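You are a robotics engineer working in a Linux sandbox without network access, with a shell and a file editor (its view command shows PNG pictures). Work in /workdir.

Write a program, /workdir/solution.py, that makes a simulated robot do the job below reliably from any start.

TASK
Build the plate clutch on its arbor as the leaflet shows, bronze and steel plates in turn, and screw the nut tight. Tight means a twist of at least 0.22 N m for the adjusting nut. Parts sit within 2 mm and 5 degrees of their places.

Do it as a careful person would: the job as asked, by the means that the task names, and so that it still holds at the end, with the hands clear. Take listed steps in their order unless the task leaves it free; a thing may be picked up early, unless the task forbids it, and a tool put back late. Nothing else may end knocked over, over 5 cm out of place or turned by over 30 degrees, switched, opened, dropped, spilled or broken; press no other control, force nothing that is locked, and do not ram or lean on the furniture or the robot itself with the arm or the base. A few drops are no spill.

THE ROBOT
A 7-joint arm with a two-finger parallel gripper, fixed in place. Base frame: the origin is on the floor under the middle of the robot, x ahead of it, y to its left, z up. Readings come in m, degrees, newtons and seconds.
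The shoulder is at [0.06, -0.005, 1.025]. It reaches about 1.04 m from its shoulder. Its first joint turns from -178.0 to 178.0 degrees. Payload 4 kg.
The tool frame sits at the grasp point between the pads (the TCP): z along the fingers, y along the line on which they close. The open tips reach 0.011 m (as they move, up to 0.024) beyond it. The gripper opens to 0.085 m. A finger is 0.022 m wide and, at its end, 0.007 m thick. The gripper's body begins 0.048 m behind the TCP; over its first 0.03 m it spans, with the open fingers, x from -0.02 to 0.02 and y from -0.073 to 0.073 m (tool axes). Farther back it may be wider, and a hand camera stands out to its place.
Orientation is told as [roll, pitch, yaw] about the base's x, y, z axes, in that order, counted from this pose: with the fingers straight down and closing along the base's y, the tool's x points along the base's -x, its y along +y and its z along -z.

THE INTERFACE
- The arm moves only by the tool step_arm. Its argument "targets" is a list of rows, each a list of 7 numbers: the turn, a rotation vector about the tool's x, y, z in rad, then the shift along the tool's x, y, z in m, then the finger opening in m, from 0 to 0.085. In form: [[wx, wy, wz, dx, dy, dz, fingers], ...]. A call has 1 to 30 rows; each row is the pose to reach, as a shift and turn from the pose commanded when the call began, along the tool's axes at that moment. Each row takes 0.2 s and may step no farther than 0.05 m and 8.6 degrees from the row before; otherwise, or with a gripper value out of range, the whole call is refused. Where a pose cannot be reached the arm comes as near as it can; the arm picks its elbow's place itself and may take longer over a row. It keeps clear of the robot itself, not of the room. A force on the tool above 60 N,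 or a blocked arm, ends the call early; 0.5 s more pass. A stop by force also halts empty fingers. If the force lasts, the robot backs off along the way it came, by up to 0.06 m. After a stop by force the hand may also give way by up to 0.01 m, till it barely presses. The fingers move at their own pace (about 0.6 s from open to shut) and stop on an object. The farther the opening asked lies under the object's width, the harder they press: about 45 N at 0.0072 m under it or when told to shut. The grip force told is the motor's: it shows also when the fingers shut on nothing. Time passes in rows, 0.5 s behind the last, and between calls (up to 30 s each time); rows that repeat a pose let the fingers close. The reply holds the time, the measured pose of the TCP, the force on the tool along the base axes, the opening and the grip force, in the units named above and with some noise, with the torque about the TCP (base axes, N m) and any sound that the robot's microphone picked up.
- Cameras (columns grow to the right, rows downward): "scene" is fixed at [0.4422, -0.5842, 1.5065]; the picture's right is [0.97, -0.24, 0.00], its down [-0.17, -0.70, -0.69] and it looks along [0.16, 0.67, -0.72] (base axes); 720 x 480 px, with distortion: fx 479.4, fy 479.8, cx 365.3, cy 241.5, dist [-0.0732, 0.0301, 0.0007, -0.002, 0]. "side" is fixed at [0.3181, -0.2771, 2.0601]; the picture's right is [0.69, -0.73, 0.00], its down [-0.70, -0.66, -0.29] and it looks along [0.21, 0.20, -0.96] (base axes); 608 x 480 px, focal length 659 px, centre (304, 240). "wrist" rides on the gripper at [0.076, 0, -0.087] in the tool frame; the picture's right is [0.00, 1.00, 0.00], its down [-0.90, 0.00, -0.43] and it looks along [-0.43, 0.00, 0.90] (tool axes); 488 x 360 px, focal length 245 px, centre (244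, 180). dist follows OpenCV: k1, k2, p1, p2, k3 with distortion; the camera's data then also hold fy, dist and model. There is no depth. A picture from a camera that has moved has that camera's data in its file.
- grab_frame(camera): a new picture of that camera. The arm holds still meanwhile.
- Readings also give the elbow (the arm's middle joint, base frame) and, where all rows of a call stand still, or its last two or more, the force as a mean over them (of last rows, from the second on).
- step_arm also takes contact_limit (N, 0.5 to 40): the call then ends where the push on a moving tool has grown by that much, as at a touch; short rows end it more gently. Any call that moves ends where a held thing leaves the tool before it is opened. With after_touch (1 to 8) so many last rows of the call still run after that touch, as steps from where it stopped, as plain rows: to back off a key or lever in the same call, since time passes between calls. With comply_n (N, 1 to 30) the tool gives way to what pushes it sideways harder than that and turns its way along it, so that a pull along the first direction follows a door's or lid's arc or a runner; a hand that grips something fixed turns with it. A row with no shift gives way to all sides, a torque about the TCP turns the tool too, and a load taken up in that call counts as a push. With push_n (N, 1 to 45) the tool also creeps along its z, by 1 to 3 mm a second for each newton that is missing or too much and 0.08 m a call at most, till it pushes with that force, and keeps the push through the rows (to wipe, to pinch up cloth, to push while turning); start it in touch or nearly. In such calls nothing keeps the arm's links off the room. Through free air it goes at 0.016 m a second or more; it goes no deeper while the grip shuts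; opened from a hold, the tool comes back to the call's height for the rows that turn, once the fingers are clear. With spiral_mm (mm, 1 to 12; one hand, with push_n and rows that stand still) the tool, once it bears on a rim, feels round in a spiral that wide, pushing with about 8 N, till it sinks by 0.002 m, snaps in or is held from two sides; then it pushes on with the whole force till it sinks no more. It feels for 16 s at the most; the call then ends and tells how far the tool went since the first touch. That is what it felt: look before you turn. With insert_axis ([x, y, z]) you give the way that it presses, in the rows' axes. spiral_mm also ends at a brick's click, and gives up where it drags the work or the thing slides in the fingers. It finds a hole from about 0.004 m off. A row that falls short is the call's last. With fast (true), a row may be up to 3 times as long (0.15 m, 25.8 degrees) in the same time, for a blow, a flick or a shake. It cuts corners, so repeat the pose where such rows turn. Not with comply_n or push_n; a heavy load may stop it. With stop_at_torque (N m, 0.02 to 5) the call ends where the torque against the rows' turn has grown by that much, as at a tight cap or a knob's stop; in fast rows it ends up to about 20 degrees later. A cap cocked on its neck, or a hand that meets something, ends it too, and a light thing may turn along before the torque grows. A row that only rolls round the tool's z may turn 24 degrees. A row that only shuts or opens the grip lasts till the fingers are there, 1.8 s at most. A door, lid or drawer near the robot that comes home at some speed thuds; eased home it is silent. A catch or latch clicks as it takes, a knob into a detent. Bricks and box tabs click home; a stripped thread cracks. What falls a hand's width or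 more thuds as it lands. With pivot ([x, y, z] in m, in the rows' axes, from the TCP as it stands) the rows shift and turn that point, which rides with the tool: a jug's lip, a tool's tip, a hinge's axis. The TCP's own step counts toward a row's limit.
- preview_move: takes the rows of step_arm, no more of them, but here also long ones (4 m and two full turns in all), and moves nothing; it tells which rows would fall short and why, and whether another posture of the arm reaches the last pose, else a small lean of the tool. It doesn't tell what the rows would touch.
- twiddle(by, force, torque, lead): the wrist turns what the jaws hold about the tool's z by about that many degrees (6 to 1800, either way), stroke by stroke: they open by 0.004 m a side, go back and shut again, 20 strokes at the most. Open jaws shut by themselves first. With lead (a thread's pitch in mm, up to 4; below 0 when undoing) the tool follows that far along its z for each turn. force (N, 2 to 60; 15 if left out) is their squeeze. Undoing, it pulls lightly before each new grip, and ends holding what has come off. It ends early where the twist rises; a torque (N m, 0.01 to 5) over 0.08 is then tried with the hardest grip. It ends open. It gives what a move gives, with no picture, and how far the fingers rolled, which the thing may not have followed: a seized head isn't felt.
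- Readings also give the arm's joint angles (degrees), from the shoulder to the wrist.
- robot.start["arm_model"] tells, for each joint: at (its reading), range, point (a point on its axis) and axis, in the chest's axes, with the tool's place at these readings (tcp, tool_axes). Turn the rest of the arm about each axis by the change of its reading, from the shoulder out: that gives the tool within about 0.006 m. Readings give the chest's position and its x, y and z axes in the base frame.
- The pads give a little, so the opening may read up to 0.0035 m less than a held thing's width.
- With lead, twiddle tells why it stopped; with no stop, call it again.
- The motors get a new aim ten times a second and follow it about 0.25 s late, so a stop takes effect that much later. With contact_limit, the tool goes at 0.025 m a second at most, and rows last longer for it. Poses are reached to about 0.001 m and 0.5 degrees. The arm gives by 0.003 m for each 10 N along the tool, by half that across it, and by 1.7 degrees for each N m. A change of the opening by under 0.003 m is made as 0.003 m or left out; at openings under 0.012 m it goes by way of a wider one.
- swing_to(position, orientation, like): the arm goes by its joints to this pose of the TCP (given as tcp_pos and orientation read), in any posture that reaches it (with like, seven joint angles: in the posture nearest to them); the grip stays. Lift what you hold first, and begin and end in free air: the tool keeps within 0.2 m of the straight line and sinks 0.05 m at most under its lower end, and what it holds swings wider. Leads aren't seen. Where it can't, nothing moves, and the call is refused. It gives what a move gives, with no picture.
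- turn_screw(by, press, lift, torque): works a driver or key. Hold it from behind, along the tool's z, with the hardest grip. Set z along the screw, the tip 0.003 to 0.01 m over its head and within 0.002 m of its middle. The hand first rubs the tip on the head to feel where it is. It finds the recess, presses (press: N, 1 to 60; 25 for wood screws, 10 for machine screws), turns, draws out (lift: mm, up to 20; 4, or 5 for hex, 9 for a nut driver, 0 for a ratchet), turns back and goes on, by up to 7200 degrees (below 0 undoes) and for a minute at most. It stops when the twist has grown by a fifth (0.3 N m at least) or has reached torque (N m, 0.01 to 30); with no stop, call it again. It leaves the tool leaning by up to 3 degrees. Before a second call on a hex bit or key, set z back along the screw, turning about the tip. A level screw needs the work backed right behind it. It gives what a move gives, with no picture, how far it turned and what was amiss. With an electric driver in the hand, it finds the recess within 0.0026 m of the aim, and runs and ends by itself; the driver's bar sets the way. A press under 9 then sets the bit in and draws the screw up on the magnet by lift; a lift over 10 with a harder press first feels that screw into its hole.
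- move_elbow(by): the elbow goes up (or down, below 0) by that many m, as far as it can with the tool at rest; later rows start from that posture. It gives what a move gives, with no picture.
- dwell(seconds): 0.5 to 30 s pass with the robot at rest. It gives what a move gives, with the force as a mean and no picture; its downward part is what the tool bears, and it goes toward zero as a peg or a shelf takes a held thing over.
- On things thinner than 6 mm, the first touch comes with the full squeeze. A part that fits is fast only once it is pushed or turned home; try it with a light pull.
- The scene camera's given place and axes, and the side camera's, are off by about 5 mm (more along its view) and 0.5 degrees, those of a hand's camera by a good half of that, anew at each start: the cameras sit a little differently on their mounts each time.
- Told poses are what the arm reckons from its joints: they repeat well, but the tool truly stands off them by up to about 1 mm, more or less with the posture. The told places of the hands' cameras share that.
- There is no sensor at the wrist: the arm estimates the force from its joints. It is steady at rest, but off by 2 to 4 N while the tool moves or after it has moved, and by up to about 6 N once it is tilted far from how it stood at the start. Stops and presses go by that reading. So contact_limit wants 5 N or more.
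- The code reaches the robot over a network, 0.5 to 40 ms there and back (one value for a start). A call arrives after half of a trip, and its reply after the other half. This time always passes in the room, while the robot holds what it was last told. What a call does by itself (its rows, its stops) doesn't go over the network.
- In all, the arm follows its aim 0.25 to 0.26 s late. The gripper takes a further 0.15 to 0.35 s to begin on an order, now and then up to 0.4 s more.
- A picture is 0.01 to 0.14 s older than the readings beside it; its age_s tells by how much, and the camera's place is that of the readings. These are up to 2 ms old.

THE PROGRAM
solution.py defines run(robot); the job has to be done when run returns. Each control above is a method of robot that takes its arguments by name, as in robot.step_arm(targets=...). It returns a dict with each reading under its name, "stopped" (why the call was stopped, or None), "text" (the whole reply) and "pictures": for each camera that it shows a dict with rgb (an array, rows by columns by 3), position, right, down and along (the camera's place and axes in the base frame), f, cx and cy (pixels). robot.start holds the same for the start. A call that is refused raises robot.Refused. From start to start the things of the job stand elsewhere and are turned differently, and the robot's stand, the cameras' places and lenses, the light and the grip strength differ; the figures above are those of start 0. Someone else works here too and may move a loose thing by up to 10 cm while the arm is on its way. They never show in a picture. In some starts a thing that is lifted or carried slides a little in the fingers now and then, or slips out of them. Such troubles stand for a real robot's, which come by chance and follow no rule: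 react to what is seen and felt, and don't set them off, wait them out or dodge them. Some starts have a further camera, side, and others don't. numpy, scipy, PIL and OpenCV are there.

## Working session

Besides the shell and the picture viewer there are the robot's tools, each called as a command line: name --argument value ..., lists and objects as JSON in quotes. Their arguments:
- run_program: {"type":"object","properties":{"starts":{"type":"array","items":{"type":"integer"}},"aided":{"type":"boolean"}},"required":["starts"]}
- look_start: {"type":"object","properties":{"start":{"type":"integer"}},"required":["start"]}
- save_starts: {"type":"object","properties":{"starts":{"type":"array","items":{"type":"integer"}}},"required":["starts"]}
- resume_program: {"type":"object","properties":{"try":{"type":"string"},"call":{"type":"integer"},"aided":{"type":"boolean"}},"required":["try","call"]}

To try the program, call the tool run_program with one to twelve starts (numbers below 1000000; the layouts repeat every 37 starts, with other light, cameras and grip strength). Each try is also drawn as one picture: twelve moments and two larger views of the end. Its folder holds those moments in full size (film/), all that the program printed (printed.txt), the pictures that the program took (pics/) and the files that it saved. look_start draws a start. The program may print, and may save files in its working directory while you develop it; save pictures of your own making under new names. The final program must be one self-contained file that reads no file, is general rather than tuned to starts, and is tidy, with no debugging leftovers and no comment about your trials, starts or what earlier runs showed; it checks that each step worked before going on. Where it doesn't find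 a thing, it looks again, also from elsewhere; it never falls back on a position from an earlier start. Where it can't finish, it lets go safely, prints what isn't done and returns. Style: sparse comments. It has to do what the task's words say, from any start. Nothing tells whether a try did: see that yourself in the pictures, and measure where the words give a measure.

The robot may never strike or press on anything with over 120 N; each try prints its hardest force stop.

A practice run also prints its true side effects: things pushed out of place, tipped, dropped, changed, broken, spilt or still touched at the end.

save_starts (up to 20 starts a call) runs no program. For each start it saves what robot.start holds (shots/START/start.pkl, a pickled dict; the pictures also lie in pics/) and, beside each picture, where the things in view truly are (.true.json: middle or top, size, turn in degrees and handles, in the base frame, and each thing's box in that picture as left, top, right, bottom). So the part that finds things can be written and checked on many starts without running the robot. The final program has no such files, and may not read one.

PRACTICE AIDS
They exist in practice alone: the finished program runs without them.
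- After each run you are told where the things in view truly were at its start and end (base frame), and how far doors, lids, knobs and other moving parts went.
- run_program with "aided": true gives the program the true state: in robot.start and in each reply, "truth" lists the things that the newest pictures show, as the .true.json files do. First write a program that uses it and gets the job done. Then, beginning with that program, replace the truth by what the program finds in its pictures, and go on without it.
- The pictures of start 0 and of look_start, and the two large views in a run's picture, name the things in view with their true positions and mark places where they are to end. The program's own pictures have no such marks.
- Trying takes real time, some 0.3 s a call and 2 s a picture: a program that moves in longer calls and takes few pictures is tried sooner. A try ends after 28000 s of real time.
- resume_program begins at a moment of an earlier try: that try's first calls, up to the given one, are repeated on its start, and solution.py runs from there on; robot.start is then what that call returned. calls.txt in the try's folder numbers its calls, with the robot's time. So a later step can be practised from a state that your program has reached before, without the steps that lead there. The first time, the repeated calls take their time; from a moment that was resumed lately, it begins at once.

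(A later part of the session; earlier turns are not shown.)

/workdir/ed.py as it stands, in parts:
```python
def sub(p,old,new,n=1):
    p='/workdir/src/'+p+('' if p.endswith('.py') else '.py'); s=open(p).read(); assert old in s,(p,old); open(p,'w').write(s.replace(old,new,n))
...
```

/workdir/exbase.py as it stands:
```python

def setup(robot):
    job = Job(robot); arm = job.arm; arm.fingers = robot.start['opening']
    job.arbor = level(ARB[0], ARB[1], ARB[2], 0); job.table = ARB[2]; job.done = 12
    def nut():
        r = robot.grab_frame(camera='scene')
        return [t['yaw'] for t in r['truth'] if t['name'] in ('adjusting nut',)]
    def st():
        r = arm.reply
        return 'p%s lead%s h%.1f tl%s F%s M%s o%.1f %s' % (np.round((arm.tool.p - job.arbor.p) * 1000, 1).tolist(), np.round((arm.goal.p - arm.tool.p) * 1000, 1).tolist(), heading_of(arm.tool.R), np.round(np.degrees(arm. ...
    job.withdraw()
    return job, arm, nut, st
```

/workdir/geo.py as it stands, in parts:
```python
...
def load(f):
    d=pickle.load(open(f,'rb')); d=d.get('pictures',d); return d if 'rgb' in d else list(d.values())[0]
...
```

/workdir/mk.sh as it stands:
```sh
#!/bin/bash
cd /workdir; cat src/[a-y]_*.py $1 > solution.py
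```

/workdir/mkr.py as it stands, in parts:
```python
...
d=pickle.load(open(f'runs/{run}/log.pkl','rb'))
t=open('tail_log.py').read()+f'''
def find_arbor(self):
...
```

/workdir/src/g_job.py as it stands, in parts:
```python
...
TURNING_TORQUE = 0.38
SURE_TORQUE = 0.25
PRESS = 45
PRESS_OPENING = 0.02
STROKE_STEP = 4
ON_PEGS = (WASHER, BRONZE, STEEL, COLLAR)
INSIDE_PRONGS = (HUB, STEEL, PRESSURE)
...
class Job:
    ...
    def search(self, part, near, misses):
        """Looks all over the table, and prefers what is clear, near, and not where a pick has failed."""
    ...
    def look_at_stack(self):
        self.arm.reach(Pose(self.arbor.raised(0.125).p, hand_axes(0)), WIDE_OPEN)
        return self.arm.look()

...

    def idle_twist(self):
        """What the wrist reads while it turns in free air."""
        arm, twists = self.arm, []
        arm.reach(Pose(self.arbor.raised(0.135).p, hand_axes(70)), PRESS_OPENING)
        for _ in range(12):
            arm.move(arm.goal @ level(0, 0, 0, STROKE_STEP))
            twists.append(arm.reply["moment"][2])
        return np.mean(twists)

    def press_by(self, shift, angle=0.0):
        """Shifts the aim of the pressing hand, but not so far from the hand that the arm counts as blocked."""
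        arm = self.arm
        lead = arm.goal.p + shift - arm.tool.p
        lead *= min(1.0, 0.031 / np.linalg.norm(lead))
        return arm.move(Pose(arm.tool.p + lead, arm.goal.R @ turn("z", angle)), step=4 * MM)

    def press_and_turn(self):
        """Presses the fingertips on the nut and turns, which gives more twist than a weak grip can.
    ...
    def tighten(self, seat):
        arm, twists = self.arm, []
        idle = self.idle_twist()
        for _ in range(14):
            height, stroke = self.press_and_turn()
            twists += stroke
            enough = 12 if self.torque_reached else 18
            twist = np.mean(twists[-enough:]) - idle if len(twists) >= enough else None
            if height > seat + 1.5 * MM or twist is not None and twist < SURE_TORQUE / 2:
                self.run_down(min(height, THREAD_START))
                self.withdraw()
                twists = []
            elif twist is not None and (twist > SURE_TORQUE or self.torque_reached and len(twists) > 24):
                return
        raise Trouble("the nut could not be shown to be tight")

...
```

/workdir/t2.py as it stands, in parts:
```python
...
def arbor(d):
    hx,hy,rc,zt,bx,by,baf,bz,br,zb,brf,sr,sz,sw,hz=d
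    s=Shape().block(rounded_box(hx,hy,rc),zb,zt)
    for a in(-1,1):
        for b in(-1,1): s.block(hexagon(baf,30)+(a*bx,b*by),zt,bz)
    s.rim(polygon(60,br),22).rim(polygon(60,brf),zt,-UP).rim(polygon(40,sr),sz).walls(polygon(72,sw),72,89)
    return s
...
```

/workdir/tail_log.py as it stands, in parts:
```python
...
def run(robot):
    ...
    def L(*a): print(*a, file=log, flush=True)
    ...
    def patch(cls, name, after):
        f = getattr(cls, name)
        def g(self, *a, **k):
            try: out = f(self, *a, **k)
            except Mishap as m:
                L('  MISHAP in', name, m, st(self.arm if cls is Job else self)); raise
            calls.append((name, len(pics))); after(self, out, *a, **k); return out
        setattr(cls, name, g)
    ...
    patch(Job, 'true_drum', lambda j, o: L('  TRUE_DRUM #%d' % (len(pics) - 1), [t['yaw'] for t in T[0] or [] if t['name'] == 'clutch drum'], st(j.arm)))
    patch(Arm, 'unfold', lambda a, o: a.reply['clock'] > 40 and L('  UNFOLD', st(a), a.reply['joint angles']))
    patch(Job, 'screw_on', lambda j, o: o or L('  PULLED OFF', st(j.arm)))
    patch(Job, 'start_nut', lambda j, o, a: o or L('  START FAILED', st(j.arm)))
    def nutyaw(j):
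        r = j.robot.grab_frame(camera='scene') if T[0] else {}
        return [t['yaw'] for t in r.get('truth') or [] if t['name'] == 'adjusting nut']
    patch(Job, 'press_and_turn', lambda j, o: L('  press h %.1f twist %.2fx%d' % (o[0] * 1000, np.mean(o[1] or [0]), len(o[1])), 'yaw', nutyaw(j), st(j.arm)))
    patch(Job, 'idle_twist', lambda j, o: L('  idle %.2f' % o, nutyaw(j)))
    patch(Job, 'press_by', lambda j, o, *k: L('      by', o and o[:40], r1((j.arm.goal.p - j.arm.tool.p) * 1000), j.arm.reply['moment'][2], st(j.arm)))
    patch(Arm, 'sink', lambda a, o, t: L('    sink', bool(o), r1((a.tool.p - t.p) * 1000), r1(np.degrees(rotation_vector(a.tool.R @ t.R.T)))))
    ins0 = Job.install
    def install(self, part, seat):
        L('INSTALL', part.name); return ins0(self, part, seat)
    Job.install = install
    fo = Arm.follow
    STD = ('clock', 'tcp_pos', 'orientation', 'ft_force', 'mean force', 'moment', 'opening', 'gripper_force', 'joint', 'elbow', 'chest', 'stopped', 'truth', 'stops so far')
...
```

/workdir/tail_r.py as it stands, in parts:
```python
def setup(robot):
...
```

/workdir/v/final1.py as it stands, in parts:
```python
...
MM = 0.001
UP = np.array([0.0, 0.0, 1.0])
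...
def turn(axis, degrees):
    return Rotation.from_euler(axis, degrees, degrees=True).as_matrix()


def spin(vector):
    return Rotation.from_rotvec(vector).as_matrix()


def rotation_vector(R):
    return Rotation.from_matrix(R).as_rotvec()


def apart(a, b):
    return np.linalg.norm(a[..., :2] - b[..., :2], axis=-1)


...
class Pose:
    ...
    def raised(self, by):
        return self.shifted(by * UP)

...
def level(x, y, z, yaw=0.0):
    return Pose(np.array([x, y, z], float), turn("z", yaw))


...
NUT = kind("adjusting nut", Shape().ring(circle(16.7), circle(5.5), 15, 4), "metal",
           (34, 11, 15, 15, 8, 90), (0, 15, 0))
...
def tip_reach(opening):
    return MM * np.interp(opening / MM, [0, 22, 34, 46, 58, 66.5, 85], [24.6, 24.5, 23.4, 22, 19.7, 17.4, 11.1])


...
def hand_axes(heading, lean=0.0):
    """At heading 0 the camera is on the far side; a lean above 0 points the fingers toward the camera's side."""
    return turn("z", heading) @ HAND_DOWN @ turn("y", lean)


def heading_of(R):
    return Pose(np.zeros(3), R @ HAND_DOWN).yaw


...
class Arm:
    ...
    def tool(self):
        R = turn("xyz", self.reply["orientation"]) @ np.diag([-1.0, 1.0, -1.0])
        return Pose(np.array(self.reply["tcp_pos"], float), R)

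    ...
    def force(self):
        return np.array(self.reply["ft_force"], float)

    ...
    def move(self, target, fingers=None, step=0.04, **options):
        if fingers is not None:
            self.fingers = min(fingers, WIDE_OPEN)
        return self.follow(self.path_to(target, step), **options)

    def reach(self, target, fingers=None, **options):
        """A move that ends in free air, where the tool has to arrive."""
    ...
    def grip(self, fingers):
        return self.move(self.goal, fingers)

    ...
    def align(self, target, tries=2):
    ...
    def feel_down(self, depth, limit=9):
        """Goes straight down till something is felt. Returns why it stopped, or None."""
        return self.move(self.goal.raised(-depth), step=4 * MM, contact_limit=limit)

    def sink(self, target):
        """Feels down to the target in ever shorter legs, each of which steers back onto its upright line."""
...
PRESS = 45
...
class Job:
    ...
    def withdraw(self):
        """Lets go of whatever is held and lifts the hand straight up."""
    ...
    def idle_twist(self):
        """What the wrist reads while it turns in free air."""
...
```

resume_program --try "058_start1000" --call 402 --aided true

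```text
start 1000: the program ran to its end; ended at 817 s after 183 calls; force stops 0; side effects: none; picture: runs/062_start1000/film.png
truly, at the start (base frame, m): clutch washer middle [0.588, 0.33, 0.761], turned -90.0 degrees; clutch drum middle [0.612, 0.059, 0.762], turned -83.0 degrees; clutch hub middle [0.58, 0.394, 0.756], turned -139.0 degrees; bronze clutch plate middle [0.68, 0.35, 0.761], turned -90.0 degrees; steel clutch plate middle [0.68, -0.14, 0.761], turned -73.0 degrees; bronze clutch plate middle [0.68, 0.258, 0.761], turned -68.0 degrees; steel clutch plate middle [0.68, -0.225, 0.761], turned -39.0 degrees; bronze clutch plate middle [0.772, 0.35, 0.761], turned -46.0 degrees; steel clutch plate middle [0.77, -0.14, 0.761], turned -5.0 degrees; bronze clutch plate middle [0.772, 0.258, 0.761], turned -24.0 degrees; pressure plate middle [0.578, 0.175, 0.745], turned -139.0 degrees; thrust collar middle [0.77, -0.225, 0.761], turned -90.0 degrees; adjusting nut middle [0.744, -0.062, 0.747], turned 138.0 degrees
truly, at the end (base frame, m): clutch drum middle [0.725, 0.06, 0.788], turned -91.0 degrees; bronze clutch plate middle [0.725, 0.059, 0.788], turned -91.0 degrees; bronze clutch plate middle [0.725, 0.06, 0.78], turned -91.0 degrees; bronze clutch plate middle [0.725, 0.06, 0.804], turned -91.0 degrees; bronze clutch plate middle [0.725, 0.06, 0.796], turned -1.0 degrees; pressure plate middle [0.725, 0.06, 0.811], turned -151.0 degrees; thrust collar middle [0.725, 0.06, 0.818], turned -90.0 degrees; adjusting nut middle [0.725, 0.06, 0.828], turned 9.0 degrees; clutch leaflet middle [1.021, 0.126, 0.873], turned -78.0 degrees
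[36.0] idle -0.0075
0.02 0 [0.26 0.12 0.2 ] [34.0]
    p[1.1, 0.2, 120.1] lead[-9.9, -2.7, -0.3] h20.1 tl[1.8, 0.2] F[-16.3, -2.6, 36.4] M[0.0, 0.62, 0.0] o19.5 
    p[3.1, -0.4, 119.9] lead[-16.6, -2.8, -0.1] h8.4 tl[3.0, -0.2] F[-8.1, -1.6, 43.0] M[-0.06, 0.48, 0.19] o20.4 
0.02 0 [0.46 0.22 0.34 0.37 0.16 0.29] [26.0]
    p[-1.3, 1.0, 120.1] lead[-18.2, -3.0, -0.2] h20.1 tl[3.6, 0.6] F[-4.9, -0.6, 43.3] M[0.09, 0.45, 0.13] o21.2 
    p[2.1, -1.6, 119.9] lead[-20.5, 0.4, 0.0] h-3.6 tl[4.0, -0.2] F[-3.6, -3.9, 43.5] M[-0.24, 0.32, 0.28] o20.8 
0.02 0 [ 0.05 -0.09  0.06  0.35] [26.0]
    p[-0.7, 0.6, 120.1] lead[-8.9, -1.8, -0.3] h20.0 tl[1.9, 0.3] F[-0.7, -0.8, 0.3] M[0.07, -0.11, 0.1] o18.9 sto
    p[3.0, -0.8, 120.0] lead[-15.9, -0.2, -0.2] h4.5 tl[2.9, -0.1] F[-9.2, -2.9, 41.2] M[-0.45, 0.18, 0.34] o20.8 
0.02 0.7 [0.19 0.29 0.37 0.42] [25.0]
    p[0.1, 0.1, 119.5] lead[-10.3, -0.4, 0.2] h20.3 tl[0.6, 0.2] F[-15.2, -2.1, 39.2] M[0.13, 0.43, -0.07] o20.4 
    p[3.2, -0.5, 119.6] lead[-19.3, -0.4, 0.1] h5.1 tl[1.0, -0.4] F[-2.0, -2.5, 43.7] M[-0.13, 0.12, 0.41] o20.8 
0.02 0.7 [0.22 0.3  0.32 0.39] [9.0]
    p[0.2, 0.9, 119.6] lead[-15.1, -2.8, 0.1] h20.2 tl[1.3, 0.2] F[-6.8, -0.3, 43.6] M[0.02, 0.5, -0.1] o20.8 
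    p[1.7, 0.4, 119.8] lead[-20.4, -4.4, -0.1] h1.3 tl[0.1, 0.0] F[-2.4, -0.5, 0.4] M[-0.01, -0.14, -0.14] o19.1 stopped in row 2: the
0.02 0.7 [0.37] [9.0]
    p[0.2, 0.2, 119.6] lead[-18.8, -2.5, 0.2] h20.1 tl[1.3, 0.2] F[-4.4, 0.0, 44.0] M[-0.08, 0.15, -0.03] o20.4 
    p[1.6, 0.0, 119.7] lead[-21.1, -2.5, 0.1] h13.1 tl[0.4, -0.3] F[-3.3, -1.3, 4.0] M[0.01, -0.08, 0.12] o18.9 stopped in row 2: the 
0.025 0.7 [0.14 0.15 0.25 0.19] [9.0]
    p[0.2, -0.1, 119.6] lead[-11.2, -0.3, -0.2] h20.1 tl[0.5, -0.0] F[-1.6, -0.6, 1.6] M[0.17, -0.13, -0.05] o23.9
    p[3.9, -1.3, 118.9] lead[-19.1, 2.1, 0.5] h4.3 tl[0.5, -0.5] F[-5.7, -5.1, 42.8] M[-0.27, 0.18, 0.18] o27.3 
0.025 0.7 [0.07 0.12 0.28] [9.0]
    p[0.3, -0.1, 119.2] lead[-11.1, -1.2, 0.3] h20.1 tl[0.9, 0.2] F[-16.2, -2.4, 36.6] M[0.03, 0.52, -0.07] o26.5 
    p[3.3, 1.2, 119.3] lead[-18.4, -3.7, 0.2] h9.1 tl[0.6, -0.3] F[-6.3, 0.0, 43.8] M[-0.2, 0.1, 0.27] o26.5 
0.025 0.7 [0.12 0.23] [9.0]
    p[0.4, 1.0, 119.1] lead[-10.9, -1.4, 0.4] h20.0 tl[1.1, -0.0] F[-15.8, -3.1, 36.8] M[0.32, 0.43, -0.01] o26.0 
    p[2.9, 0.9, 119.0] lead[-15.5, -3.2, 0.5] h12.6 tl[0.6, 0.1] F[-10.3, -1.7, 42.8] M[0.02, 0.22, 0.22] o26.9
```

```bash
cd /workdir; cat $(ls -d runs/* | tail -1)/printed.txt
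```

```text
[36.0] idle -0.0075
0.02 0 [0.26 0.12 0.2 ] [34.0]
    p[1.1, 0.2, 120.1] lead[-9.9, -2.7, -0.3] h20.1 tl[1.8, 0.2] F[-16.3, -2.6, 36.4] M[0.0, 0.62, 0.0] o19.5 
    p[3.1, -0.4, 119.9] lead[-16.6, -2.8, -0.1] h8.4 tl[3.0, -0.2] F[-8.1, -1.6, 43.0] M[-0.06, 0.48, 0.19] o20.4 
0.02 0 [0.46 0.22 0.34 0.37 0.16 0.29] [26.0]
    p[-1.3, 1.0, 120.1] lead[-18.2, -3.0, -0.2] h20.1 tl[3.6, 0.6] F[-4.9, -0.6, 43.3] M[0.09, 0.45, 0.13] o21.2 
    p[2.1, -1.6, 119.9] lead[-20.5, 0.4, 0.0] h-3.6 tl[4.0, -0.2] F[-3.6, -3.9, 43.5] M[-0.24, 0.32, 0.28] o20.8 
0.02 0 [ 0.05 -0.09  0.06  0.35] [26.0]
    p[-0.7, 0.6, 120.1] lead[-8.9, -1.8, -0.3] h20.0 tl[1.9, 0.3] F[-0.7, -0.8, 0.3] M[0.07, -0.11, 0.1] o18.9 sto
    p[3.0, -0.8, 120.0] lead[-15.9, -0.2, -0.2] h4.5 tl[2.9, -0.1] F[-9.2, -2.9, 41.2] M[-0.45, 0.18, 0.34] o20.8 
0.02 0.7 [0.19 0.29 0.37 0.42] [25.0]
    p[0.1, 0.1, 119.5] lead[-10.3, -0.4, 0.2] h20.3 tl[0.6, 0.2] F[-15.2, -2.1, 39.2] M[0.13, 0.43, -0.07] o20.4 
    p[3.2, -0.5, 119.6] lead[-19.3, -0.4, 0.1] h5.1 tl[1.0, -0.4] F[-2.0, -2.5, 43.7] M[-0.13, 0.12, 0.41] o20.8 
0.02 0.7 [0.22 0.3  0.32 0.39] [9.0]
    p[0.2, 0.9, 119.6] lead[-15.1, -2.8, 0.1] h20.2 tl[1.3, 0.2] F[-6.8, -0.3, 43.6] M[0.02, 0.5, -0.1] o20.8 
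    p[1.7, 0.4, 119.8] lead[-20.4, -4.4, -0.1] h1.3 tl[0.1, 0.0] F[-2.4, -0.5, 0.4] M[-0.01, -0.14, -0.14] o19.1 stopped in row 2: the
0.02 0.7 [0.37] [9.0]
    p[0.2, 0.2, 119.6] lead[-18.8, -2.5, 0.2] h20.1 tl[1.3, 0.2] F[-4.4, 0.0, 44.0] M[-0.08, 0.15, -0.03] o20.4 
    p[1.6, 0.0, 119.7] lead[-21.1, -2.5, 0.1] h13.1 tl[0.4, -0.3] F[-3.3, -1.3, 4.0] M[0.01, -0.08, 0.12] o18.9 stopped in row 2: the 
0.025 0.7 [0.14 0.15 0.25 0.19] [9.0]
    p[0.2, -0.1, 119.6] lead[-11.2, -0.3, -0.2] h20.1 tl[0.5, -0.0] F[-1.6, -0.6, 1.6] M[0.17, -0.13, -0.05] o23.9
    p[3.9, -1.3, 118.9] lead[-19.1, 2.1, 0.5] h4.3 tl[0.5, -0.5] F[-5.7, -5.1, 42.8] M[-0.27, 0.18, 0.18] o27.3 
0.025 0.7 [0.07 0.12 0.28] [9.0]
    p[0.3, -0.1, 119.2] lead[-11.1, -1.2, 0.3] h20.1 tl[0.9, 0.2] F[-16.2, -2.4, 36.6] M[0.03, 0.52, -0.07] o26.5 
    p[3.3, 1.2, 119.3] lead[-18.4, -3.7, 0.2] h9.1 tl[0.6, -0.3] F[-6.3, 0.0, 43.8] M[-0.2, 0.1, 0.27] o26.5 
0.025 0.7 [0.12 0.23] [9.0]
    p[0.4, 1.0, 119.1] lead[-10.9, -1.4, 0.4] h20.0 tl[1.1, -0.0] F[-15.8, -3.1, 36.8] M[0.32, 0.43, -0.01] o26.0 
    p[2.9, 0.9, 119.0] lead[-15.5, -3.2, 0.5] h12.6 tl[0.6, 0.1] F[-10.3, -1.7, 42.8] M[0.02, 0.22, 0.22] o26.9 
```

```bash
cd /workdir; cat > ex3.py <<'E'
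ARB = (0.7253, 0.0605, 0.7400)
def run(robot):
    job, arm, nut, st = setup(robot)
    idle = job.idle_twist(); print(nut(), 'idle', idle)
    def by(shift, angle, lev, push=False):
        bend = -lev * rotation_vector(arm.tool.R @ hand_axes(heading_of(arm.tool.R)).T) * (1, 1, 0)
        lead = arm.goal.p + shift * (1, 1, not push) - arm.tool.p
        if not push: lead *= min(1.0, 0.031 / np.linalg.norm(lead))
        target = Pose(arm.tool.p + lead, spin(bend) @ arm.goal.R @ turn('z', angle))
        return arm.move(target, step=4 * MM, **(dict(push_n=45) if push else {}))
    for opening, lev, push in VARIANTS:
        above = Pose(job.arbor.raised(0.135).p, hand_axes(20))
        arm.reach(above, opening); rest = arm.force
        arm.sink(above.raised(-0.012)) or arm.feel_down(0.01, 8)
        for k in range(6):
            excess = arm.force - rest - PRESS * UP
            if by(0.5 * MM * excess, 0, lev, push and k > 2): break
        s0 = st(); m = []
        for k in range(8):
            if arm.force[2] < 20 or by(np.r_[(above.p - arm.tool.p)[:2], 0.4 * MM * (arm.force[2] - rest[2] - PRESS)], 4, lev, push): break
            m.append(arm.reply['moment'][2] - idle)
            if apart(arm.tool.p, above.p) > 3 * MM: break
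        print(opening, lev, push, np.round(m, 2), nut()); print('   ', s0[:130]); print('   ', st()[:140])
        for _ in range(4):
            if not arm.move(Pose(np.r_[arm.tool.p[:2], above.p[2] + .01 * push], arm.tool.R), step=8 * MM) and arm.force[2] < 8: break
VARIANTS = [(.02, .7, False)] * 5 + [(.02, .7, True)] * 5
E
cat exbase.py ex3.py > tail_r.py; ./mk.sh tail_r.py
```

```text
(no output)
```

resume_program --try "058_start1000" --call 402 --aided true

```text
start 1000: the program ran to its end; ended at 817 s after 219 calls; force stops 0; side effects: none; picture: runs/063_start1000/film.png
truly, at the start (base frame, m): clutch washer middle [0.588, 0.33, 0.761], turned -90.0 degrees; clutch drum middle [0.612, 0.059, 0.762], turned -83.0 degrees; clutch hub middle [0.58, 0.394, 0.756], turned -139.0 degrees; bronze clutch plate middle [0.68, 0.35, 0.761], turned -90.0 degrees; steel clutch plate middle [0.68, -0.14, 0.761], turned -73.0 degrees; bronze clutch plate middle [0.68, 0.258, 0.761], turned -68.0 degrees; steel clutch plate middle [0.68, -0.225, 0.761], turned -39.0 degrees; bronze clutch plate middle [0.772, 0.35, 0.761], turned -46.0 degrees; steel clutch plate middle [0.77, -0.14, 0.761], turned -5.0 degrees; bronze clutch plate middle [0.772, 0.258, 0.761], turned -24.0 degrees; pressure plate middle [0.578, 0.175, 0.745], turned -139.0 degrees; thrust collar middle [0.77, -0.225, 0.761], turned -90.0 degrees; adjusting nut middle [0.744, -0.062, 0.747], turned 138.0 degrees
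truly, at the end (base frame, m): clutch drum middle [0.725, 0.06, 0.788], turned -91.0 degrees; bronze clutch plate middle [0.725, 0.059, 0.788], turned -91.0 degrees; bronze clutch plate middle [0.725, 0.06, 0.78], turned -91.0 degrees; bronze clutch plate middle [0.725, 0.06, 0.803], turned -91.0 degrees; bronze clutch plate middle [0.725, 0.06, 0.796], turned -1.0 degrees; pressure plate middle [0.725, 0.06, 0.811], turned -151.0 degrees; thrust collar middle [0.725, 0.06, 0.818], turned -90.0 degrees; adjusting nut middle [0.725, 0.06, 0.828], turned 8.0 degrees; clutch leaflet middle [1.021, 0.126, 0.873], turned -78.0 degrees
] h20.3 tl[0.2, 0.2] F[-2.4, 0.0, 35.9] M[0.03, 0.0, -0.07] o19.9 
    p[2.3, -0.6, 119.4] lead[-10.1, 2.4, -29.2] h-11.4 tl[0.1, -0.1] F[7.2, -1.5, 32.0] M[-0.13, 0.02, 0.22] o19.9 
0.02 0.7 False [0.29 0.08 0.23 0.17 0.08 0.36 0.35 0.21] [25.0]
    p[0.5, -0.5, 120.0] lead[-6.5, -0.9, -30.6] h20.1 tl[0.1, -0.1] F[-1.5, -0.3, 35.1] M[-0.08, 0.2, -0.08] o19.9 
    p[1.5, -0.5, 119.3] lead[-9.2, 1.0, -29.5] h-11.5 tl[0.0, 0.0] F[2.6, -3.8, 32.6] M[0.15, 0.01, 0.2] o21.2 
0.02 0.7 False [0.21 0.34 0.3  0.28 0.39 0.32 0.3  0.24] [23.0]
    p[0.2, -0.2, 119.6] lead[-6.3, 0.2, -30.5] h20.0 tl[0.2, -0.0] F[-3.4, -1.0, 36.9] M[-0.3, 0.09, 0.07] o19.9 
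    p[1.3, 0.0, 119.3] lead[-8.1, -0.2, -29.8] h-11.1 tl[0.1, -0.1] F[0.6, -1.6, 32.5] M[-0.03, -0.12, 0.23] o21.2 
0.02 0.7 False [0.28 0.27 0.38 0.19 0.22 0.19 0.24 0.17] [22.0]
    p[0.0, -0.3, 119.9] lead[-6.5, 0.7, -30.3] h20.0 tl[0.2, -0.0] F[-4.2, -0.8, 35.5] M[-0.16, 0.13, -0.07] o19.9 
    p[1.1, 0.1, 119.5] lead[-10.0, 1.1, -28.9] h-11.5 tl[-0.2, 0.0] F[5.8, -2.8, 30.8] M[0.13, 0.02, 0.16] o19.9 
0.02 0.7 True [0.42] [15.0]
    p[-0.3, 0.6, 119.6] lead[-9.3, 0.2, -30.2] h20.2 tl[0.6, -0.1] F[0.8, -0.4, 42.9] M[-0.36, 0.13, 0.08] o20.8 
    p[0.9, 0.9, 119.7] lead[0.0, 0.0, 0.0] h12.9 tl[0.1, -0.3] F[-2.3, -0.7, 2.4] M[-0.03, 0.08, 0.01] o18.9 stopped in row 1: the arm was block
0.02 0.7 True [0.31] [12.0]
    p[-0.4, 0.8, 119.6] lead[-8.9, -0.6, -30.2] h20.0 tl[0.4, -0.1] F[0.2, 1.1, 42.6] M[-0.31, 0.14, 0.09] o20.4 
    p[0.6, 0.7, 119.9] lead[0.0, 0.0, 0.0] h12.9 tl[0.2, -0.3] F[-2.6, -0.8, 2.3] M[0.03, -0.1, 0.04] o19.1 stopped in row 1: the arm was blocke
0.02 0.7 True [0.37] [11.0]
    p[0.0, 1.2, 119.5] lead[-9.2, -0.1, -30.0] h19.8 tl[0.2, -0.2] F[-2.0, -1.3, 44.0] M[-0.1, -0.01, 0.04] o20.4 
    p[1.2, 0.1, 119.8] lead[0.0, 0.0, 0.0] h12.7 tl[0.2, 0.0] F[-3.1, -0.2, 3.6] M[-0.02, -0.11, -0.16] o19.1 stopped in row 1: the arm was bloc
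0.02 0.7 True [0.42] [9.0]
    p[-0.2, 0.5, 119.6] lead[-9.8, -0.7, -30.1] h19.9 tl[0.5, -0.1] F[-2.3, 0.1, 43.0] M[-0.11, -0.12, -0.11] o20.4 
    p[1.4, 0.4, 119.6] lead[0.0, 0.0, 0.0] h12.9 tl[0.1, -0.1] F[-2.2, -1.6, 1.2] M[0.24, -0.14, -0.08] o19.1 stopped in row 1: the arm was bloc
0.02 0.7 True [0.26] [8.0]
    p[1.0, -0.4, 119.7] lead[-7.9, -1.8, -30.3] h19.8 tl[0.1, 0.1] F[-3.4, 0.5, 42.9] M[0.07, -0.13, 0.02] o20.4 
    p[1.5, 0.2, 119.7] lead[0.0, 0.0, 0.0] h12.9 tl[0.2, -0.4] F[-3.8, -1.0, 4.7] M[0.1, -0.12, 0.06] o18.9 stopped in row 1: the arm was blocke
```

```bash
cd /workdir; cat > ex3.py <<'E'
ARB = (0.7253, 0.0605, 0.7400)
def run(robot):
    job, arm, nut, st = setup(robot)
    idle = np.mean([job.idle_twist() for _ in range(2)]); print(nut(), 'idle %.2f' % idle)
    def by(shift, angle, lev, push, cap):
        bend = -lev * rotation_vector(arm.tool.R @ hand_axes(heading_of(arm.tool.R)).T) * (1, 1, 0)
        lead = arm.goal.p + shift * (1, 1, not push) - arm.tool.p
        if not push: lead *= min(1.0, cap / np.linalg.norm(lead))
        target = Pose(arm.tool.p + lead, spin(bend) @ arm.goal.R @ turn('z', angle))
        return arm.move(target, step=4 * MM, **(dict(push_n=push) if push else {}))
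    for opening, lev, push, cap, gain, n in VARIANTS:
        M = []; ends = []; F = []
        for _ in range(n):
            above = Pose(job.arbor.raised(0.135).p, hand_axes(20))
            arm.reach(above, .04); arm.grip(opening); rest = arm.force
            arm.sink(above.raised(-0.012)) or arm.feel_down(0.01, 8)
            for k in range(6):
                excess = arm.force - rest - PRESS * UP
                if by(0.5 * MM * excess, 0, lev, push * (k > 2), cap): break
            m = []
            for k in range(8):
                if arm.force[2] < 20 or by(np.r_[gain * (above.p - arm.tool.p)[:2], 0.4 * MM * (arm.force[2] - rest[2] - PRESS)], 4, lev, push, cap): break
                m.append(arm.reply['moment'][2] - idle); F.append(arm.force)
                if apart(arm.tool.p, above.p) > 3 * MM: break
            M += m; ends.append((len(m), (arm.reply['stopped'] or '')[18:31], np.round((arm.tool.p - above.p)[:2] * 1000, 1).tolist(), *nut()))
            for _ in range(4):
                if not arm.move(Pose(np.r_[arm.tool.p[:2], above.p[2] + .01], arm.tool.R), step=8 * MM) and arm.force[2] < 8: break
        print(opening, lev, push, cap, gain, '%.3f x%d' % (np.mean(M or [0]), len(M)), np.round(np.mean(F or [0], 0), 1), ends)
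VARIANTS = [(.02, .7, 42, .031, 1, 3), (.02, .7, 40, .031, 1, 3), (.02, .7, 0, .034, 1, 2), (.02, .7, 0, .037, 1, 2), (.02, .7, 0, .031, 1, 3), (.02, .7, 0, .031, 0.3, 3), (.023, .7, 0, .031, 1, 3), (.026, .7, 0, .031, 1, 3), (.017, .7, 0, .031, 1, 3)]
E
cat exbase.py ex3.py > tail_r.py; ./mk.sh tail_r.py
```

```text
(no output)
```

resume_program --try "058_start1000" --call 402 --aided true

```text
start 1000: the program ran to its end; ended at 1191 s after 602 calls; force stops 0; side effects: none; picture: runs/064_start1000/film.png
truly, at the start (base frame, m): clutch washer middle [0.588, 0.33, 0.761], turned -90.0 degrees; clutch drum middle [0.612, 0.059, 0.762], turned -83.0 degrees; clutch hub middle [0.58, 0.394, 0.756], turned -139.0 degrees; bronze clutch plate middle [0.68, 0.35, 0.761], turned -90.0 degrees; steel clutch plate middle [0.68, -0.14, 0.761], turned -73.0 degrees; bronze clutch plate middle [0.68, 0.258, 0.761], turned -68.0 degrees; steel clutch plate middle [0.68, -0.225, 0.761], turned -39.0 degrees; bronze clutch plate middle [0.772, 0.35, 0.761], turned -46.0 degrees; steel clutch plate middle [0.77, -0.14, 0.761], turned -5.0 degrees; bronze clutch plate middle [0.772, 0.258, 0.761], turned -24.0 degrees; pressure plate middle [0.578, 0.175, 0.745], turned -139.0 degrees; thrust collar middle [0.77, -0.225, 0.761], turned -90.0 degrees; adjusting nut middle [0.744, -0.062, 0.747], turned 138.0 degrees
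truly, at the end (base frame, m): clutch drum middle [0.725, 0.06, 0.788], turned -91.0 degrees; bronze clutch plate middle [0.725, 0.059, 0.788], turned -92.0 degrees; bronze clutch plate middle [0.725, 0.06, 0.78], turned -91.0 degrees; bronze clutch plate middle [0.725, 0.06, 0.803], turned -92.0 degrees; bronze clutch plate middle [0.725, 0.06, 0.796], turned -2.0 degrees; pressure plate middle [0.726, 0.06, 0.811], turned -152.0 degrees; thrust collar middle [0.725, 0.06, 0.818], turned -91.0 degrees; adjusting nut middle [0.725, 0.06, 0.828], turned 4.0 degrees; clutch leaflet middle [1.021, 0.126, 0.873], turned -78.0 degrees
[36.0] idle -0.03
0.02 0.7 42 0.031 1 0.265 x14 [-0.3 -0.7 40.9] [(0, 'the arm was b', [2.5, 0.6], 33.0), (6, 'the held thin', [0.7, -0.1], 10.0), (8, '', [0.3, -0.4], 10.0)]
0.02 0.7 40 0.031 1 0.309 x3 [ 3.6  0.5 38.5] [(3, 'the arm was b', [1.2, -1.5], 10.0), (0, 'the held thin', [0.6, -0.4], 10.0), (0, 'the held thin', [1.0, 0.6], 10.0)]
0.02 0.7 0 0.034 1 0.277 x16 [-3.9  0.4 37.7] [(8, '', [1.8, -1.3], 9.0), (8, '', [0.7, 0.6], 9.0)]
0.02 0.7 0 0.037 1 0.259 x16 [-0.1 -2.4 39.9] [(8, '', [1.5, -1.1], 8.0), (8, '', [0.7, -0.5], 7.0)]
0.02 0.7 0 0.031 1 0.245 x24 [ 0.6 -1.4 33.6] [(8, '', [1.1, 0.6], 7.0), (8, '', [1.5, -0.9], 7.0), (8, '', [1.1, 0.3], 7.0)]
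0.02 0.7 0 0.031 0.3 0.214 x14 [-2.3 -1.7 34.9] [(0, 'the held thin', [1.9, 0.7], 7.0), (8, '', [2.7, -1.5], 6.0), (6, '', [3.2, -1.3], 6.0)]
0.023 0.7 0 0.031 1 0.206 x24 [-0.5 -1.  34.4] [(8, '', [-0.2, 1.6], 6.0), (8, '', [2.0, 0.0], 6.0), (8, '', [0.7, -0.5], 6.0)]
0.026 0.7 0 0.031 1 0.145 x24 [-0.1  0.3 33.9] [(8, '', [0.3, 3.1], 5.0), (8, '', [0.6, 1.9], 5.0), (8, '', [1.6, 0.7], 5.0)]
0.017 0.7 0 0.031 1 0.239 x18 [-1.2 -1.9 35.4] [(8, '', [1.7, -1.0], 4.0), (2, 'the held thin', [2.0, -0.5], 4.0), (8, '', [2.2, 0.2], 4.0)]
```

```bash
cd /workdir; cat $(ls -d runs/* | tail -1)/printed.txt | head -4
```

```text
[36.0] idle -0.03
0.02 0.7 42 0.031 1 0.265 x14 [-0.3 -0.7 40.9] [(0, 'the arm was b', [2.5, 0.6], 33.0), (6, 'the held thin', [0.7, -0.1], 10.0), (8, '', [0.3, -0.4], 10.0)]
0.02 0.7 40 0.031 1 0.309 x3 [ 3.6  0.5 38.5] [(3, 'the arm was b', [1.2, -1.5], 10.0), (0, 'the held thin', [0.6, -0.4], 10.0), (0, 'the held thin', [1.0, 0.6], 10.0)]
0.02 0.7 0 0.034 1 0.277 x16 [-3.9  0.4 37.7] [(8, '', [1.8, -1.3], 9.0), (8, '', [0.7, 0.6], 9.0)]
```

```bash
cd /workdir; cat > ex4.py <<'E'
ARB = (0.7253, 0.0605, 0.7400)
def run(robot):
    job, arm, nut, st = setup(robot)
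    z = job.table + 0.081 + 4.5 * MM + tip_reach(NUT.width)
    def free():
        arm.reach(Pose(job.arbor.raised(.14).p, hand_axes(80)), .05); out = []
        for k in range(8):
            m = []
            for _ in range(10):
                arm.move(arm.goal @ level(0, 0, 0, 2)); m.append(arm.reply['moment'][2])
            out.append(np.mean(m))
        return np.round(out, 2)
    print('free', free())
    arm.reach(Pose(job.arbor.raised(.14).p, hand_axes(-50)), .05)
    arm.align(Pose(np.r_[job.arbor.p[:2], z], hand_axes(-50))); arm.grip(0.0); print(arm.reply['gripper_force'], nut())
    for rep in range(2):
        arm.move(Pose(np.r_[job.arbor.p[:2], z + .0005], hand_axes(80))); print('back', nut())
        out = []
        for k in range(16):
            m = []
            for _ in range(10):
                arm.move(arm.goal @ level(0, 0, 1 / 360 * .0015, 1)); m.append(arm.reply['moment'][2])
            out.append('%d:%d:%.2f' % (round(heading_of(arm.goal.R)), nut()[0], np.mean(m)))
        print(*out)
    arm.grip(.05); job.withdraw()
E
cat exbase.py ex4.py > tail_r.py; ./mk.sh tail_r.py
```

```text
(no output)
```

resume_program --try "058_start1000" --call 402 --aided true

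```text
start 1000: the program ran to its end; ended at 938 s after 446 calls; force stops 0; side effects: none; picture: runs/065_start1000/film.png
truly, at the start (base frame, m): clutch washer middle [0.588, 0.33, 0.761], turned -90.0 degrees; clutch drum middle [0.612, 0.059, 0.762], turned -83.0 degrees; clutch hub middle [0.58, 0.394, 0.756], turned -139.0 degrees; bronze clutch plate middle [0.68, 0.35, 0.761], turned -90.0 degrees; steel clutch plate middle [0.68, -0.14, 0.761], turned -73.0 degrees; bronze clutch plate middle [0.68, 0.258, 0.761], turned -68.0 degrees; steel clutch plate middle [0.68, -0.225, 0.761], turned -39.0 degrees; bronze clutch plate middle [0.772, 0.35, 0.761], turned -46.0 degrees; steel clutch plate middle [0.77, -0.14, 0.761], turned -5.0 degrees; bronze clutch plate middle [0.772, 0.258, 0.761], turned -24.0 degrees; pressure plate middle [0.578, 0.175, 0.745], turned -139.0 degrees; thrust collar middle [0.77, -0.225, 0.761], turned -90.0 degrees; adjusting nut middle [0.744, -0.062, 0.747], turned 138.0 degrees
truly, at the end (base frame, m): clutch drum middle [0.725, 0.06, 0.788], turned -93.0 degrees; bronze clutch plate middle [0.725, 0.059, 0.788], turned -93.0 degrees; bronze clutch plate middle [0.725, 0.061, 0.78], turned -93.0 degrees; bronze clutch plate middle [0.725, 0.06, 0.804], turned -94.0 degrees; bronze clutch plate middle [0.725, 0.06, 0.796], turned -4.0 degrees; pressure plate middle [0.725, 0.06, 0.811], turned -154.0 degrees; thrust collar middle [0.725, 0.06, 0.818], turned -94.0 degrees; adjusting nut middle [0.725, 0.06, 0.828], turned 25.0 degrees; clutch leaflet middle [1.021, 0.126, 0.873], turned -78.0 degrees
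free [ 0.   -0.05 -0.06 -0.07 -0.02 -0.04 -0.09 -0.01]
28.1 [36.0]
back [163.0]
70:153:-0.03 60:143:-0.02 50:133:0.01 40:123:0.04 30:113:0.08 20:103:0.03 10:93:0.07 0:83:0.03 -10:74:0.03 -20:64:0.12 -30:54:0.09 -40:45:0.13 -50:37:0.18 -60:30:0.21 -70:29:0.20 -80:24:0.26
back [176.0]
70:166:-0.07 60:156:-0.08 50:146:-0.05 40:136:-0.08 30:126:-0.01 20:116:0.00 10:106:-0.01 0:96:-0.02 -10:87:-0.00 -20:77:0.03 -30:67:0.10 -40:57:0.16 -50:49:0.14 -60:40:0.20 -70:32:0.24 -80:25:0.28
```

```bash
cd /workdir; for f in $(grep -l "by stopped.*blocked\|by stopped in row [0-9]*: the arm was" runs/*/log.txt); do echo $f; grep -B2 "by stopped in row [0-9]*: the arm was" $f | grep "by \|stop:" | cut -c1-150 | head -6; done 2>/dev/null | head -70; grep -h "by stopped" runs/0[45]*/log.txt | cut -c10-50 | sed 's/row [0-9]*//' | sort | uniq -c
```

```text
     25 stopped in : the held thing left th 
```

```bash
cd /workdir; grep -l "blocked" runs/*/log.txt runs/*/printed.txt | head -20; for f in $(grep -l "blocked" runs/0[0-4]*/log.txt | tail -5); do echo $f; grep -B3 "blocked" $f | cut -c1-190 | head -8; done; grep -h "by None" runs/0[45]*/log.txt | sed 's/.*None \[\([^]]*\)\].*/\1/' | python3 -c "
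import sys,numpy as np
a=np.array([np.linalg.norm(eval(l)) for l in sys.stdin]); print(len(a),np.percentile(a,[5,25,50,75,95,100]))"
```

```text
runs/020_start4/log.txt
runs/021_start1/log.txt
runs/021_start6/log.txt
runs/021_start8/log.txt
runs/038_start45/log.txt
runs/013_start7/printed.txt
runs/016_start7/printed.txt
runs/018_start7/printed.txt
runs/020_start4/log.txt
    stop: stopped in row 6: the held thing left the tool; the commanded pose is  t737 p[676.2, 9.0, 865.8] h0 l2 F[-1.4, 0.4, -0.5] o19.5
  press h 80.3 twist 0.50 t738 p[676.3, 9.0, 874.6] h0 l2 F[-1.2, -0.4, -0.8] o19.5
    stop: stopped in row 6: the force on the tool changed by as much as was aske t742 p[675.7, 9.7, 859.6] h30 l0 F[-0.2, 0.4, 1.6] o19.5
    stop: stopped in row 2: the arm was blocked; the commanded pose is now the m t750 p[677.2, 8.6, 860.3] h1 l4 F[-1.4, 0.6, 3.3] o19.5
runs/021_start1/log.txt
  twiddle 264.0 the twist at the wrist rose to the torque asked for t612 p[724.9, 60.0, 849.1] h-72 l0 F[1.0, -0.2, 0.2] o50.8
  inspect #50 (0.78, [0.1, -0.0, 0.0], -0.1, 'err [0.7, 0.1, 0.1] yaw 0.0 tilt 0.0/0')
    stop: stopped in row 6: the force on the tool changed by as much as was aske t619 p[726.0, 60.1, 859.6] h30 l0 F[-1.7, 0.5, 1.5] o19.6
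    stop: stopped in row 1: the arm was blocked; the commanded pose is now the m t627 p[727.5, 60.0, 860.0] h7 l2 F[-2.0, 0.2, 3.1] o19.6
    stop: stopped in row 1: the held thing left the tool; the commanded pose is  t628 p[728.5, 59.9, 864.2] h6 l2 F[-1.0, -0.5, -0.8] o19.6
  press h 80.5 twist 0.50x2 t628 p[729.1, 59.9, 875.3] h6 l2 F[0.2, 1.6, -0.7] o19.6
    stop: stopped in row 6: the force on the tool changed by as much as was aske t633 p[725.4, 59.8, 859.8] h30 l0 F[-0.8, -0.8, 0.6] o19.6
    stop: stopped in row 1: the arm was blocked; the commanded pose is now the m t638 p[725.2, 60.0, 859.9] h30 l2 F[-1.1, -0.2, 2.9] o19.6
runs/021_start6/log.txt
  twiddle 181.0 the twist at the wrist rose to the torque asked for t815 p[724.3, -91.2, 848.2] h-19 l0 F[0.4, -0.5, 0.1] o50.8
  inspect #73 (0.8, [0.1, -1.1, 0.0], -0.1, 'err [-0.5, -2.3, -0.8] yaw 0.0 tilt 0.0/0')
    stop: stopped in row 6: the force on the tool changed by as much as was aske t821 p[724.1, -91.4, 858.9] h30 l0 F[0.0, -0.9, 1.5] o20.0
    stop: stopped in row 2: the arm was blocked; the commanded pose is now the m t831 p[727.8, -92.6, 859.3] h1 l4 F[-0.6, -1.2, 3.5] o19.2
    stop: stopped in row 1: the held thing left the tool; the commanded pose is  t831 p[727.4, -92.3, 863.9] h1 l4 F[1.0, -0.4, -0.8] o19.2
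  press h 80.6 twist 0.45x3 t832 p[727.3, -92.3, 873.9] h1 l4 F[1.7, -1.1, 1.0] o18.8
    stop: stopped in row 6: the force on the tool changed by as much as was aske t836 p[724.4, -91.3, 859.1] h30 l0 F[0.0, -1.4, 0.8] o19.2
    stop: stopped in row 2: the arm was blocked; the commanded pose is now the m t846 p[728.0, -92.7, 859.5] h1 l3 F[-1.1, -1.2, 2.1] o19.2
runs/021_start8/log.txt
    stop: stopped in row 6: the held thing left the tool; the commanded pose is  t657 p[726.2, -141.6, 867.1] h-0 l1 F[1.2, 0.1, 0.6] o18.9
  press h 80.7 twist 0.42x4 t658 p[725.5, -141.6, 874.6] h-0 l1 F[0.9, 0.2, -0.7] o18.9
    stop: stopped in row 6: the force on the tool changed by as much as was aske t663 p[725.7, -141.2, 860.1] h30 l0 F[1.4, 0.9, -0.5] o18.9
    stop: stopped in row 1: the arm was blocked; the commanded pose is now the m t670 p[726.1, -143.6, 860.1] h12 l2 F[-1.7, -0.9, 3.4] o19.5
    stop: stopped in row 1: the held thing left the tool; the commanded pose is  t671 p[726.3, -143.7, 860.3] h12 l2 F[0.7, -0.8, -0.3] o19.2
  press h 80.7 twist 0.34x1 t672 p[726.3, -143.6, 874.6] h12 l2 F[1.4, 0.1, -0.7] o18.9
    stop: stopped in row 6: the force on the tool changed by as much as was aske t676 p[725.0, -141.3, 860.0] h30 l0 F[0.5, -1.1, 0.5] o19.2
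    stop: stopped in row 2: the arm was blocked; the commanded pose is now the m t685 p[727.6, -143.2, 860.4] h-0 l3 F[-1.5, 0.5, 3.1] o19.2
runs/038_start45/log.txt
  SPIRAL stopped in row 3: the held thing left the tool; the commanded pose is now the measured one t624 p[716.7, -145.8, 836.0] h2 l28 F[0.3, -1.2, -0.2] o23.2
    stop: stopped in row 3: the force on the tool changed by as much as was aske t626 p[716.6, -145.8, 836.0] h2 l28 F[0.1, -0.7, 0.3] o23.2
  lower False h 72.9 seat 46 t626 p[716.6, -145.8, 836.0] h2 l28 F[0.1, -0.7, 0.3] o23.2
    stop: stopped in row 3: the arm was blocked (hand on something outside); the t628 p[715.7, -139.5, 840.2] h1 l26 F[2.6, 0.4, 0.0] o9.5
1751 [21.91186893 30.10514891 30.97176133 31.10578724 31.37562747 31.93822162]
```

```bash
cd /workdir; cat ed.py; cat > e5.py <<'E'
exec(open('ed.py').read())
f='src/g_job.py'
sub(f,'''    def idle_twist(self):
        """What the wrist reads while it turns in free air."""
        arm, twists = self.arm, []
        arm.reach(Pose(self.arbor.raised(0.135).p, hand_axes(70)), PRESS_OPENING)
        for _ in range(12):
            arm.move(arm.goal @ level(0, 0, 0, STROKE_STEP))
            twists.append(arm.reply["moment"][2])
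        return np.mean(twists)
''','''    def idle_twists(self):
        """What the wrist reads while it turns in free air."""
        arm, twists = self.arm, []
        arm.reach(Pose(self.arbor.raised(0.135).p, hand_axes(20 + 8 * STROKE_STEP)), PRESS_OPENING)
        for _ in range(8):
            arm.move(arm.goal @ level(0, 0, 0, STROKE_STEP))
            twists.append(arm.reply["moment"][2])
        return twists
''')
sub(f,'''        """Shifts the aim of the pressing hand, but not so far from the hand that the arm counts as blocked."""
        arm = self.arm
        lead = arm.goal.p + shift - arm.tool.p
        lead *= min(1.0, 0.031 / np.linalg.norm(lead))
        return arm.move(Pose(arm.tool.p + lead, arm.goal.R @ turn("z", angle)), step=4 * MM)
''','''        """Shifts the aim of the pressing hand and keeps its fingertips flat."""
        arm = self.arm
        lead = arm.goal.p + shift - arm.tool.p
        lead *= min(1.0, MOST_LEAD / np.linalg.norm(lead))
        upright = spin(0.7 * np.cross(arm.tool.R[:, 2], -UP))
        return arm.move(Pose(arm.tool.p + lead, upright @ arm.goal.R @ turn("z", angle)), step=4 * MM)
''')
sub(f,'''PRESS_OPENING = 0.02
''','''PRESS_OPENING = 0.02
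MOST_LEAD = 0.035  # of the aim over the hand; much more counts as a blocked arm
''')
sub(f,'''        arm, twists = self.arm, []
        idle = self.idle_twist()
        for _ in range(14):
            height, stroke = self.press_and_turn()
''','''        idle, twists = [], []
        for _ in range(14):
            idle += self.idle_twists()
            height, stroke = self.press_and_turn()
''')
sub(f,'''np.mean(twists[-enough:]) - idle if''','''np.mean(twists[-enough:]) - np.mean(idle) if''')
sub(f,'SURE_TORQUE = 0.25','SURE_TORQUE = 0.24')
sub('tail_log.py',"patch(Job, 'idle_twist', lambda j, o: L('  idle %.2f' % o, nutyaw(j)))","patch(Job, 'idle_twists', lambda j, o: L('  idle %.2f' % np.mean(o), nutyaw(j)))")
E
python3 e5.py
cat > mkt.py <<'E'
import pickle,sys,subprocess
d=pickle.load(open(f'runs/{sys.argv[1]}/log.pkl','rb'))
t=open('tail_log.py').read()+f'''
def build(self):
    print(self.robot.start['stopped'], self.robot.start.get('fingers rolled'))
    self.torque_reached = 'torque asked' in (self.robot.start['stopped'] or '')
    self.arm.mount[:] = {d['mount'].tolist()}
    self.arbor = Pose(np.array({d['arbor'][0].tolist()}), np.array({d['arbor'][1].tolist()})); self.table = self.arbor.p[2]
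    self.done = 12
    self.arm.fingers = self.arm.reply['opening']
    self.withdraw()
    self.look_at_stack()
    self.tighten(0.081)
Job.build = build
'''
open('tail_r.py','w').write(t); subprocess.run(['./mk.sh','tail_r.py'])
E
cat > pr.py <<'E'
import sys,re,glob,numpy as np
for d in sorted(sum([glob.glob(f'/workdir/runs/{a}*') for a in sys.argv[1:]],[])):
    try: L=open(d+'/log.txt').read().splitlines()
    except: continue
    I=[float(l.split()[1]) for l in L if l.startswith('  idle')]
    if not I: continue
    y0=[l.split()[2] for l in L if l.startswith('  idle')][0]
    F=[eval(re.search(r'F(\[.*?\])',l)[1]) for l in L if l.startswith('      by None [')]
    g=[l.split(' grip ')[1].split()[0] for l in L if not l.startswith(' ') and ' grip ' in l]
    P=[l.split() for l in L if l.startswith('  press')]
    tw=[re.search(r'at about [\d.]+|torque asked|None',l)[0] for l in L if l.startswith('  twiddle') and re.search(r'at about [\d.]+|torque asked|None',l)]
    print(d.split('/')[-1],g[-1:],tw[-1:],'x',P[0][8][2:-1],'Fz %.0f maxF %.0f'%(np.median(np.array(F)[:,2]),np.linalg.norm(F,axis=1).max()),'idle %.2f'%np.mean(I),y0,*['%.2fx%s%s'%(float(p[4].split('x')[0])-np.mean(I),p[4].split('x')[1],p[6]) for p in P],[l[17:50] for l in L if l.startswith('      by stop')],[l for l in L if 'heard' in l and 'thud' not in l])
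E
python3 mkt.py 059_start1000; for r in 051_start75 054_start86 054_start93 047_start70 054_start89 054_start84; do echo $r $(grep twiddle runs/$r/calls.txt | tail -1); done
```

```text
def sub(p,old,new,n=1):
    p='/workdir/src/'+p+('' if p.endswith('.py') else '.py'); s=open(p).read(); assert old in s,(p,old); open(p,'w').write(s.replace(old,new,n))
def between(p,a,b,new):
    p='/workdir/src/'+p+('' if p.endswith('.py') else '.py'); s=open(p).read(); i=s.index(a); j=s.index(b,i+1) if b else len(s); open(p,'w').write(s[:i]+new+s[j:])
051_start75 798 1120.9 s twiddle
054_start86 452 695.7 s twiddle
054_start93 430 645.6 s twiddle
047_start70 568 820.5 s twiddle
054_start89 504 802.8 s twiddle
054_start84 432 644.9 s twiddleTraceback (most recent call last):
  File "/workdir/e5.py", line 3, in <module>
    sub(f,'''    def idle_twist(self):
    ~~~^^^^^^^^^^^^^^^^^^^^^^^^^^^^^^^
            """What the wrist reads while it turns in free air."""
            ^^^^^^^^^^^^^^^^^^^^^^^^^^^^^^^^^^^^^^^^^^^^^^^^^^^^^^
    ...<13 lines>...
            return twists
            ^^^^^^^^^^^^^
    ''')
    ^^^^
  File "<string>", line 2, in sub
FileNotFoundError: [Errno 2] No such file or directory: '/workdir/src/src/g_job.py'
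```

resume_program --try "058_start1000" --call 402 --aided true

```text
start 1000: the program ran to its end; ended at 879 s after 290 calls; force stops 0; side effects: none; picture: runs/066_start1000/film.png
truly, at the start (base frame, m): clutch washer middle [0.588, 0.33, 0.761], turned -90.0 degrees; clutch drum middle [0.612, 0.059, 0.762], turned -83.0 degrees; clutch hub middle [0.58, 0.394, 0.756], turned -139.0 degrees; bronze clutch plate middle [0.68, 0.35, 0.761], turned -90.0 degrees; steel clutch plate middle [0.68, -0.14, 0.761], turned -73.0 degrees; bronze clutch plate middle [0.68, 0.258, 0.761], turned -68.0 degrees; steel clutch plate middle [0.68, -0.225, 0.761], turned -39.0 degrees; bronze clutch plate middle [0.772, 0.35, 0.761], turned -46.0 degrees; steel clutch plate middle [0.77, -0.14, 0.761], turned -5.0 degrees; bronze clutch plate middle [0.772, 0.258, 0.761], turned -24.0 degrees; pressure plate middle [0.578, 0.175, 0.745], turned -139.0 degrees; thrust collar middle [0.77, -0.225, 0.761], turned -90.0 degrees; adjusting nut middle [0.744, -0.062, 0.747], turned 138.0 degrees
truly, at the end (base frame, m): clutch drum middle [0.725, 0.06, 0.788], turned -91.0 degrees; bronze clutch plate middle [0.725, 0.059, 0.788], turned -91.0 degrees; bronze clutch plate middle [0.725, 0.06, 0.78], turned -91.0 degrees; bronze clutch plate middle [0.725, 0.06, 0.804], turned -91.0 degrees; bronze clutch plate middle [0.725, 0.06, 0.796], turned -1.0 degrees; pressure plate middle [0.725, 0.06, 0.811], turned -151.0 degrees; thrust collar middle [0.724, 0.06, 0.819], turned -90.0 degrees; adjusting nut middle [0.725, 0.06, 0.828], turned 28.0 degrees; clutch leaflet middle [1.021, 0.126, 0.873], turned -78.0 degrees
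it turns too hard, or the strokes slip, at about 0.33 N m 800.0
Stopped: the nut could not be shown to be tight. Not done: adjusting nut.
```

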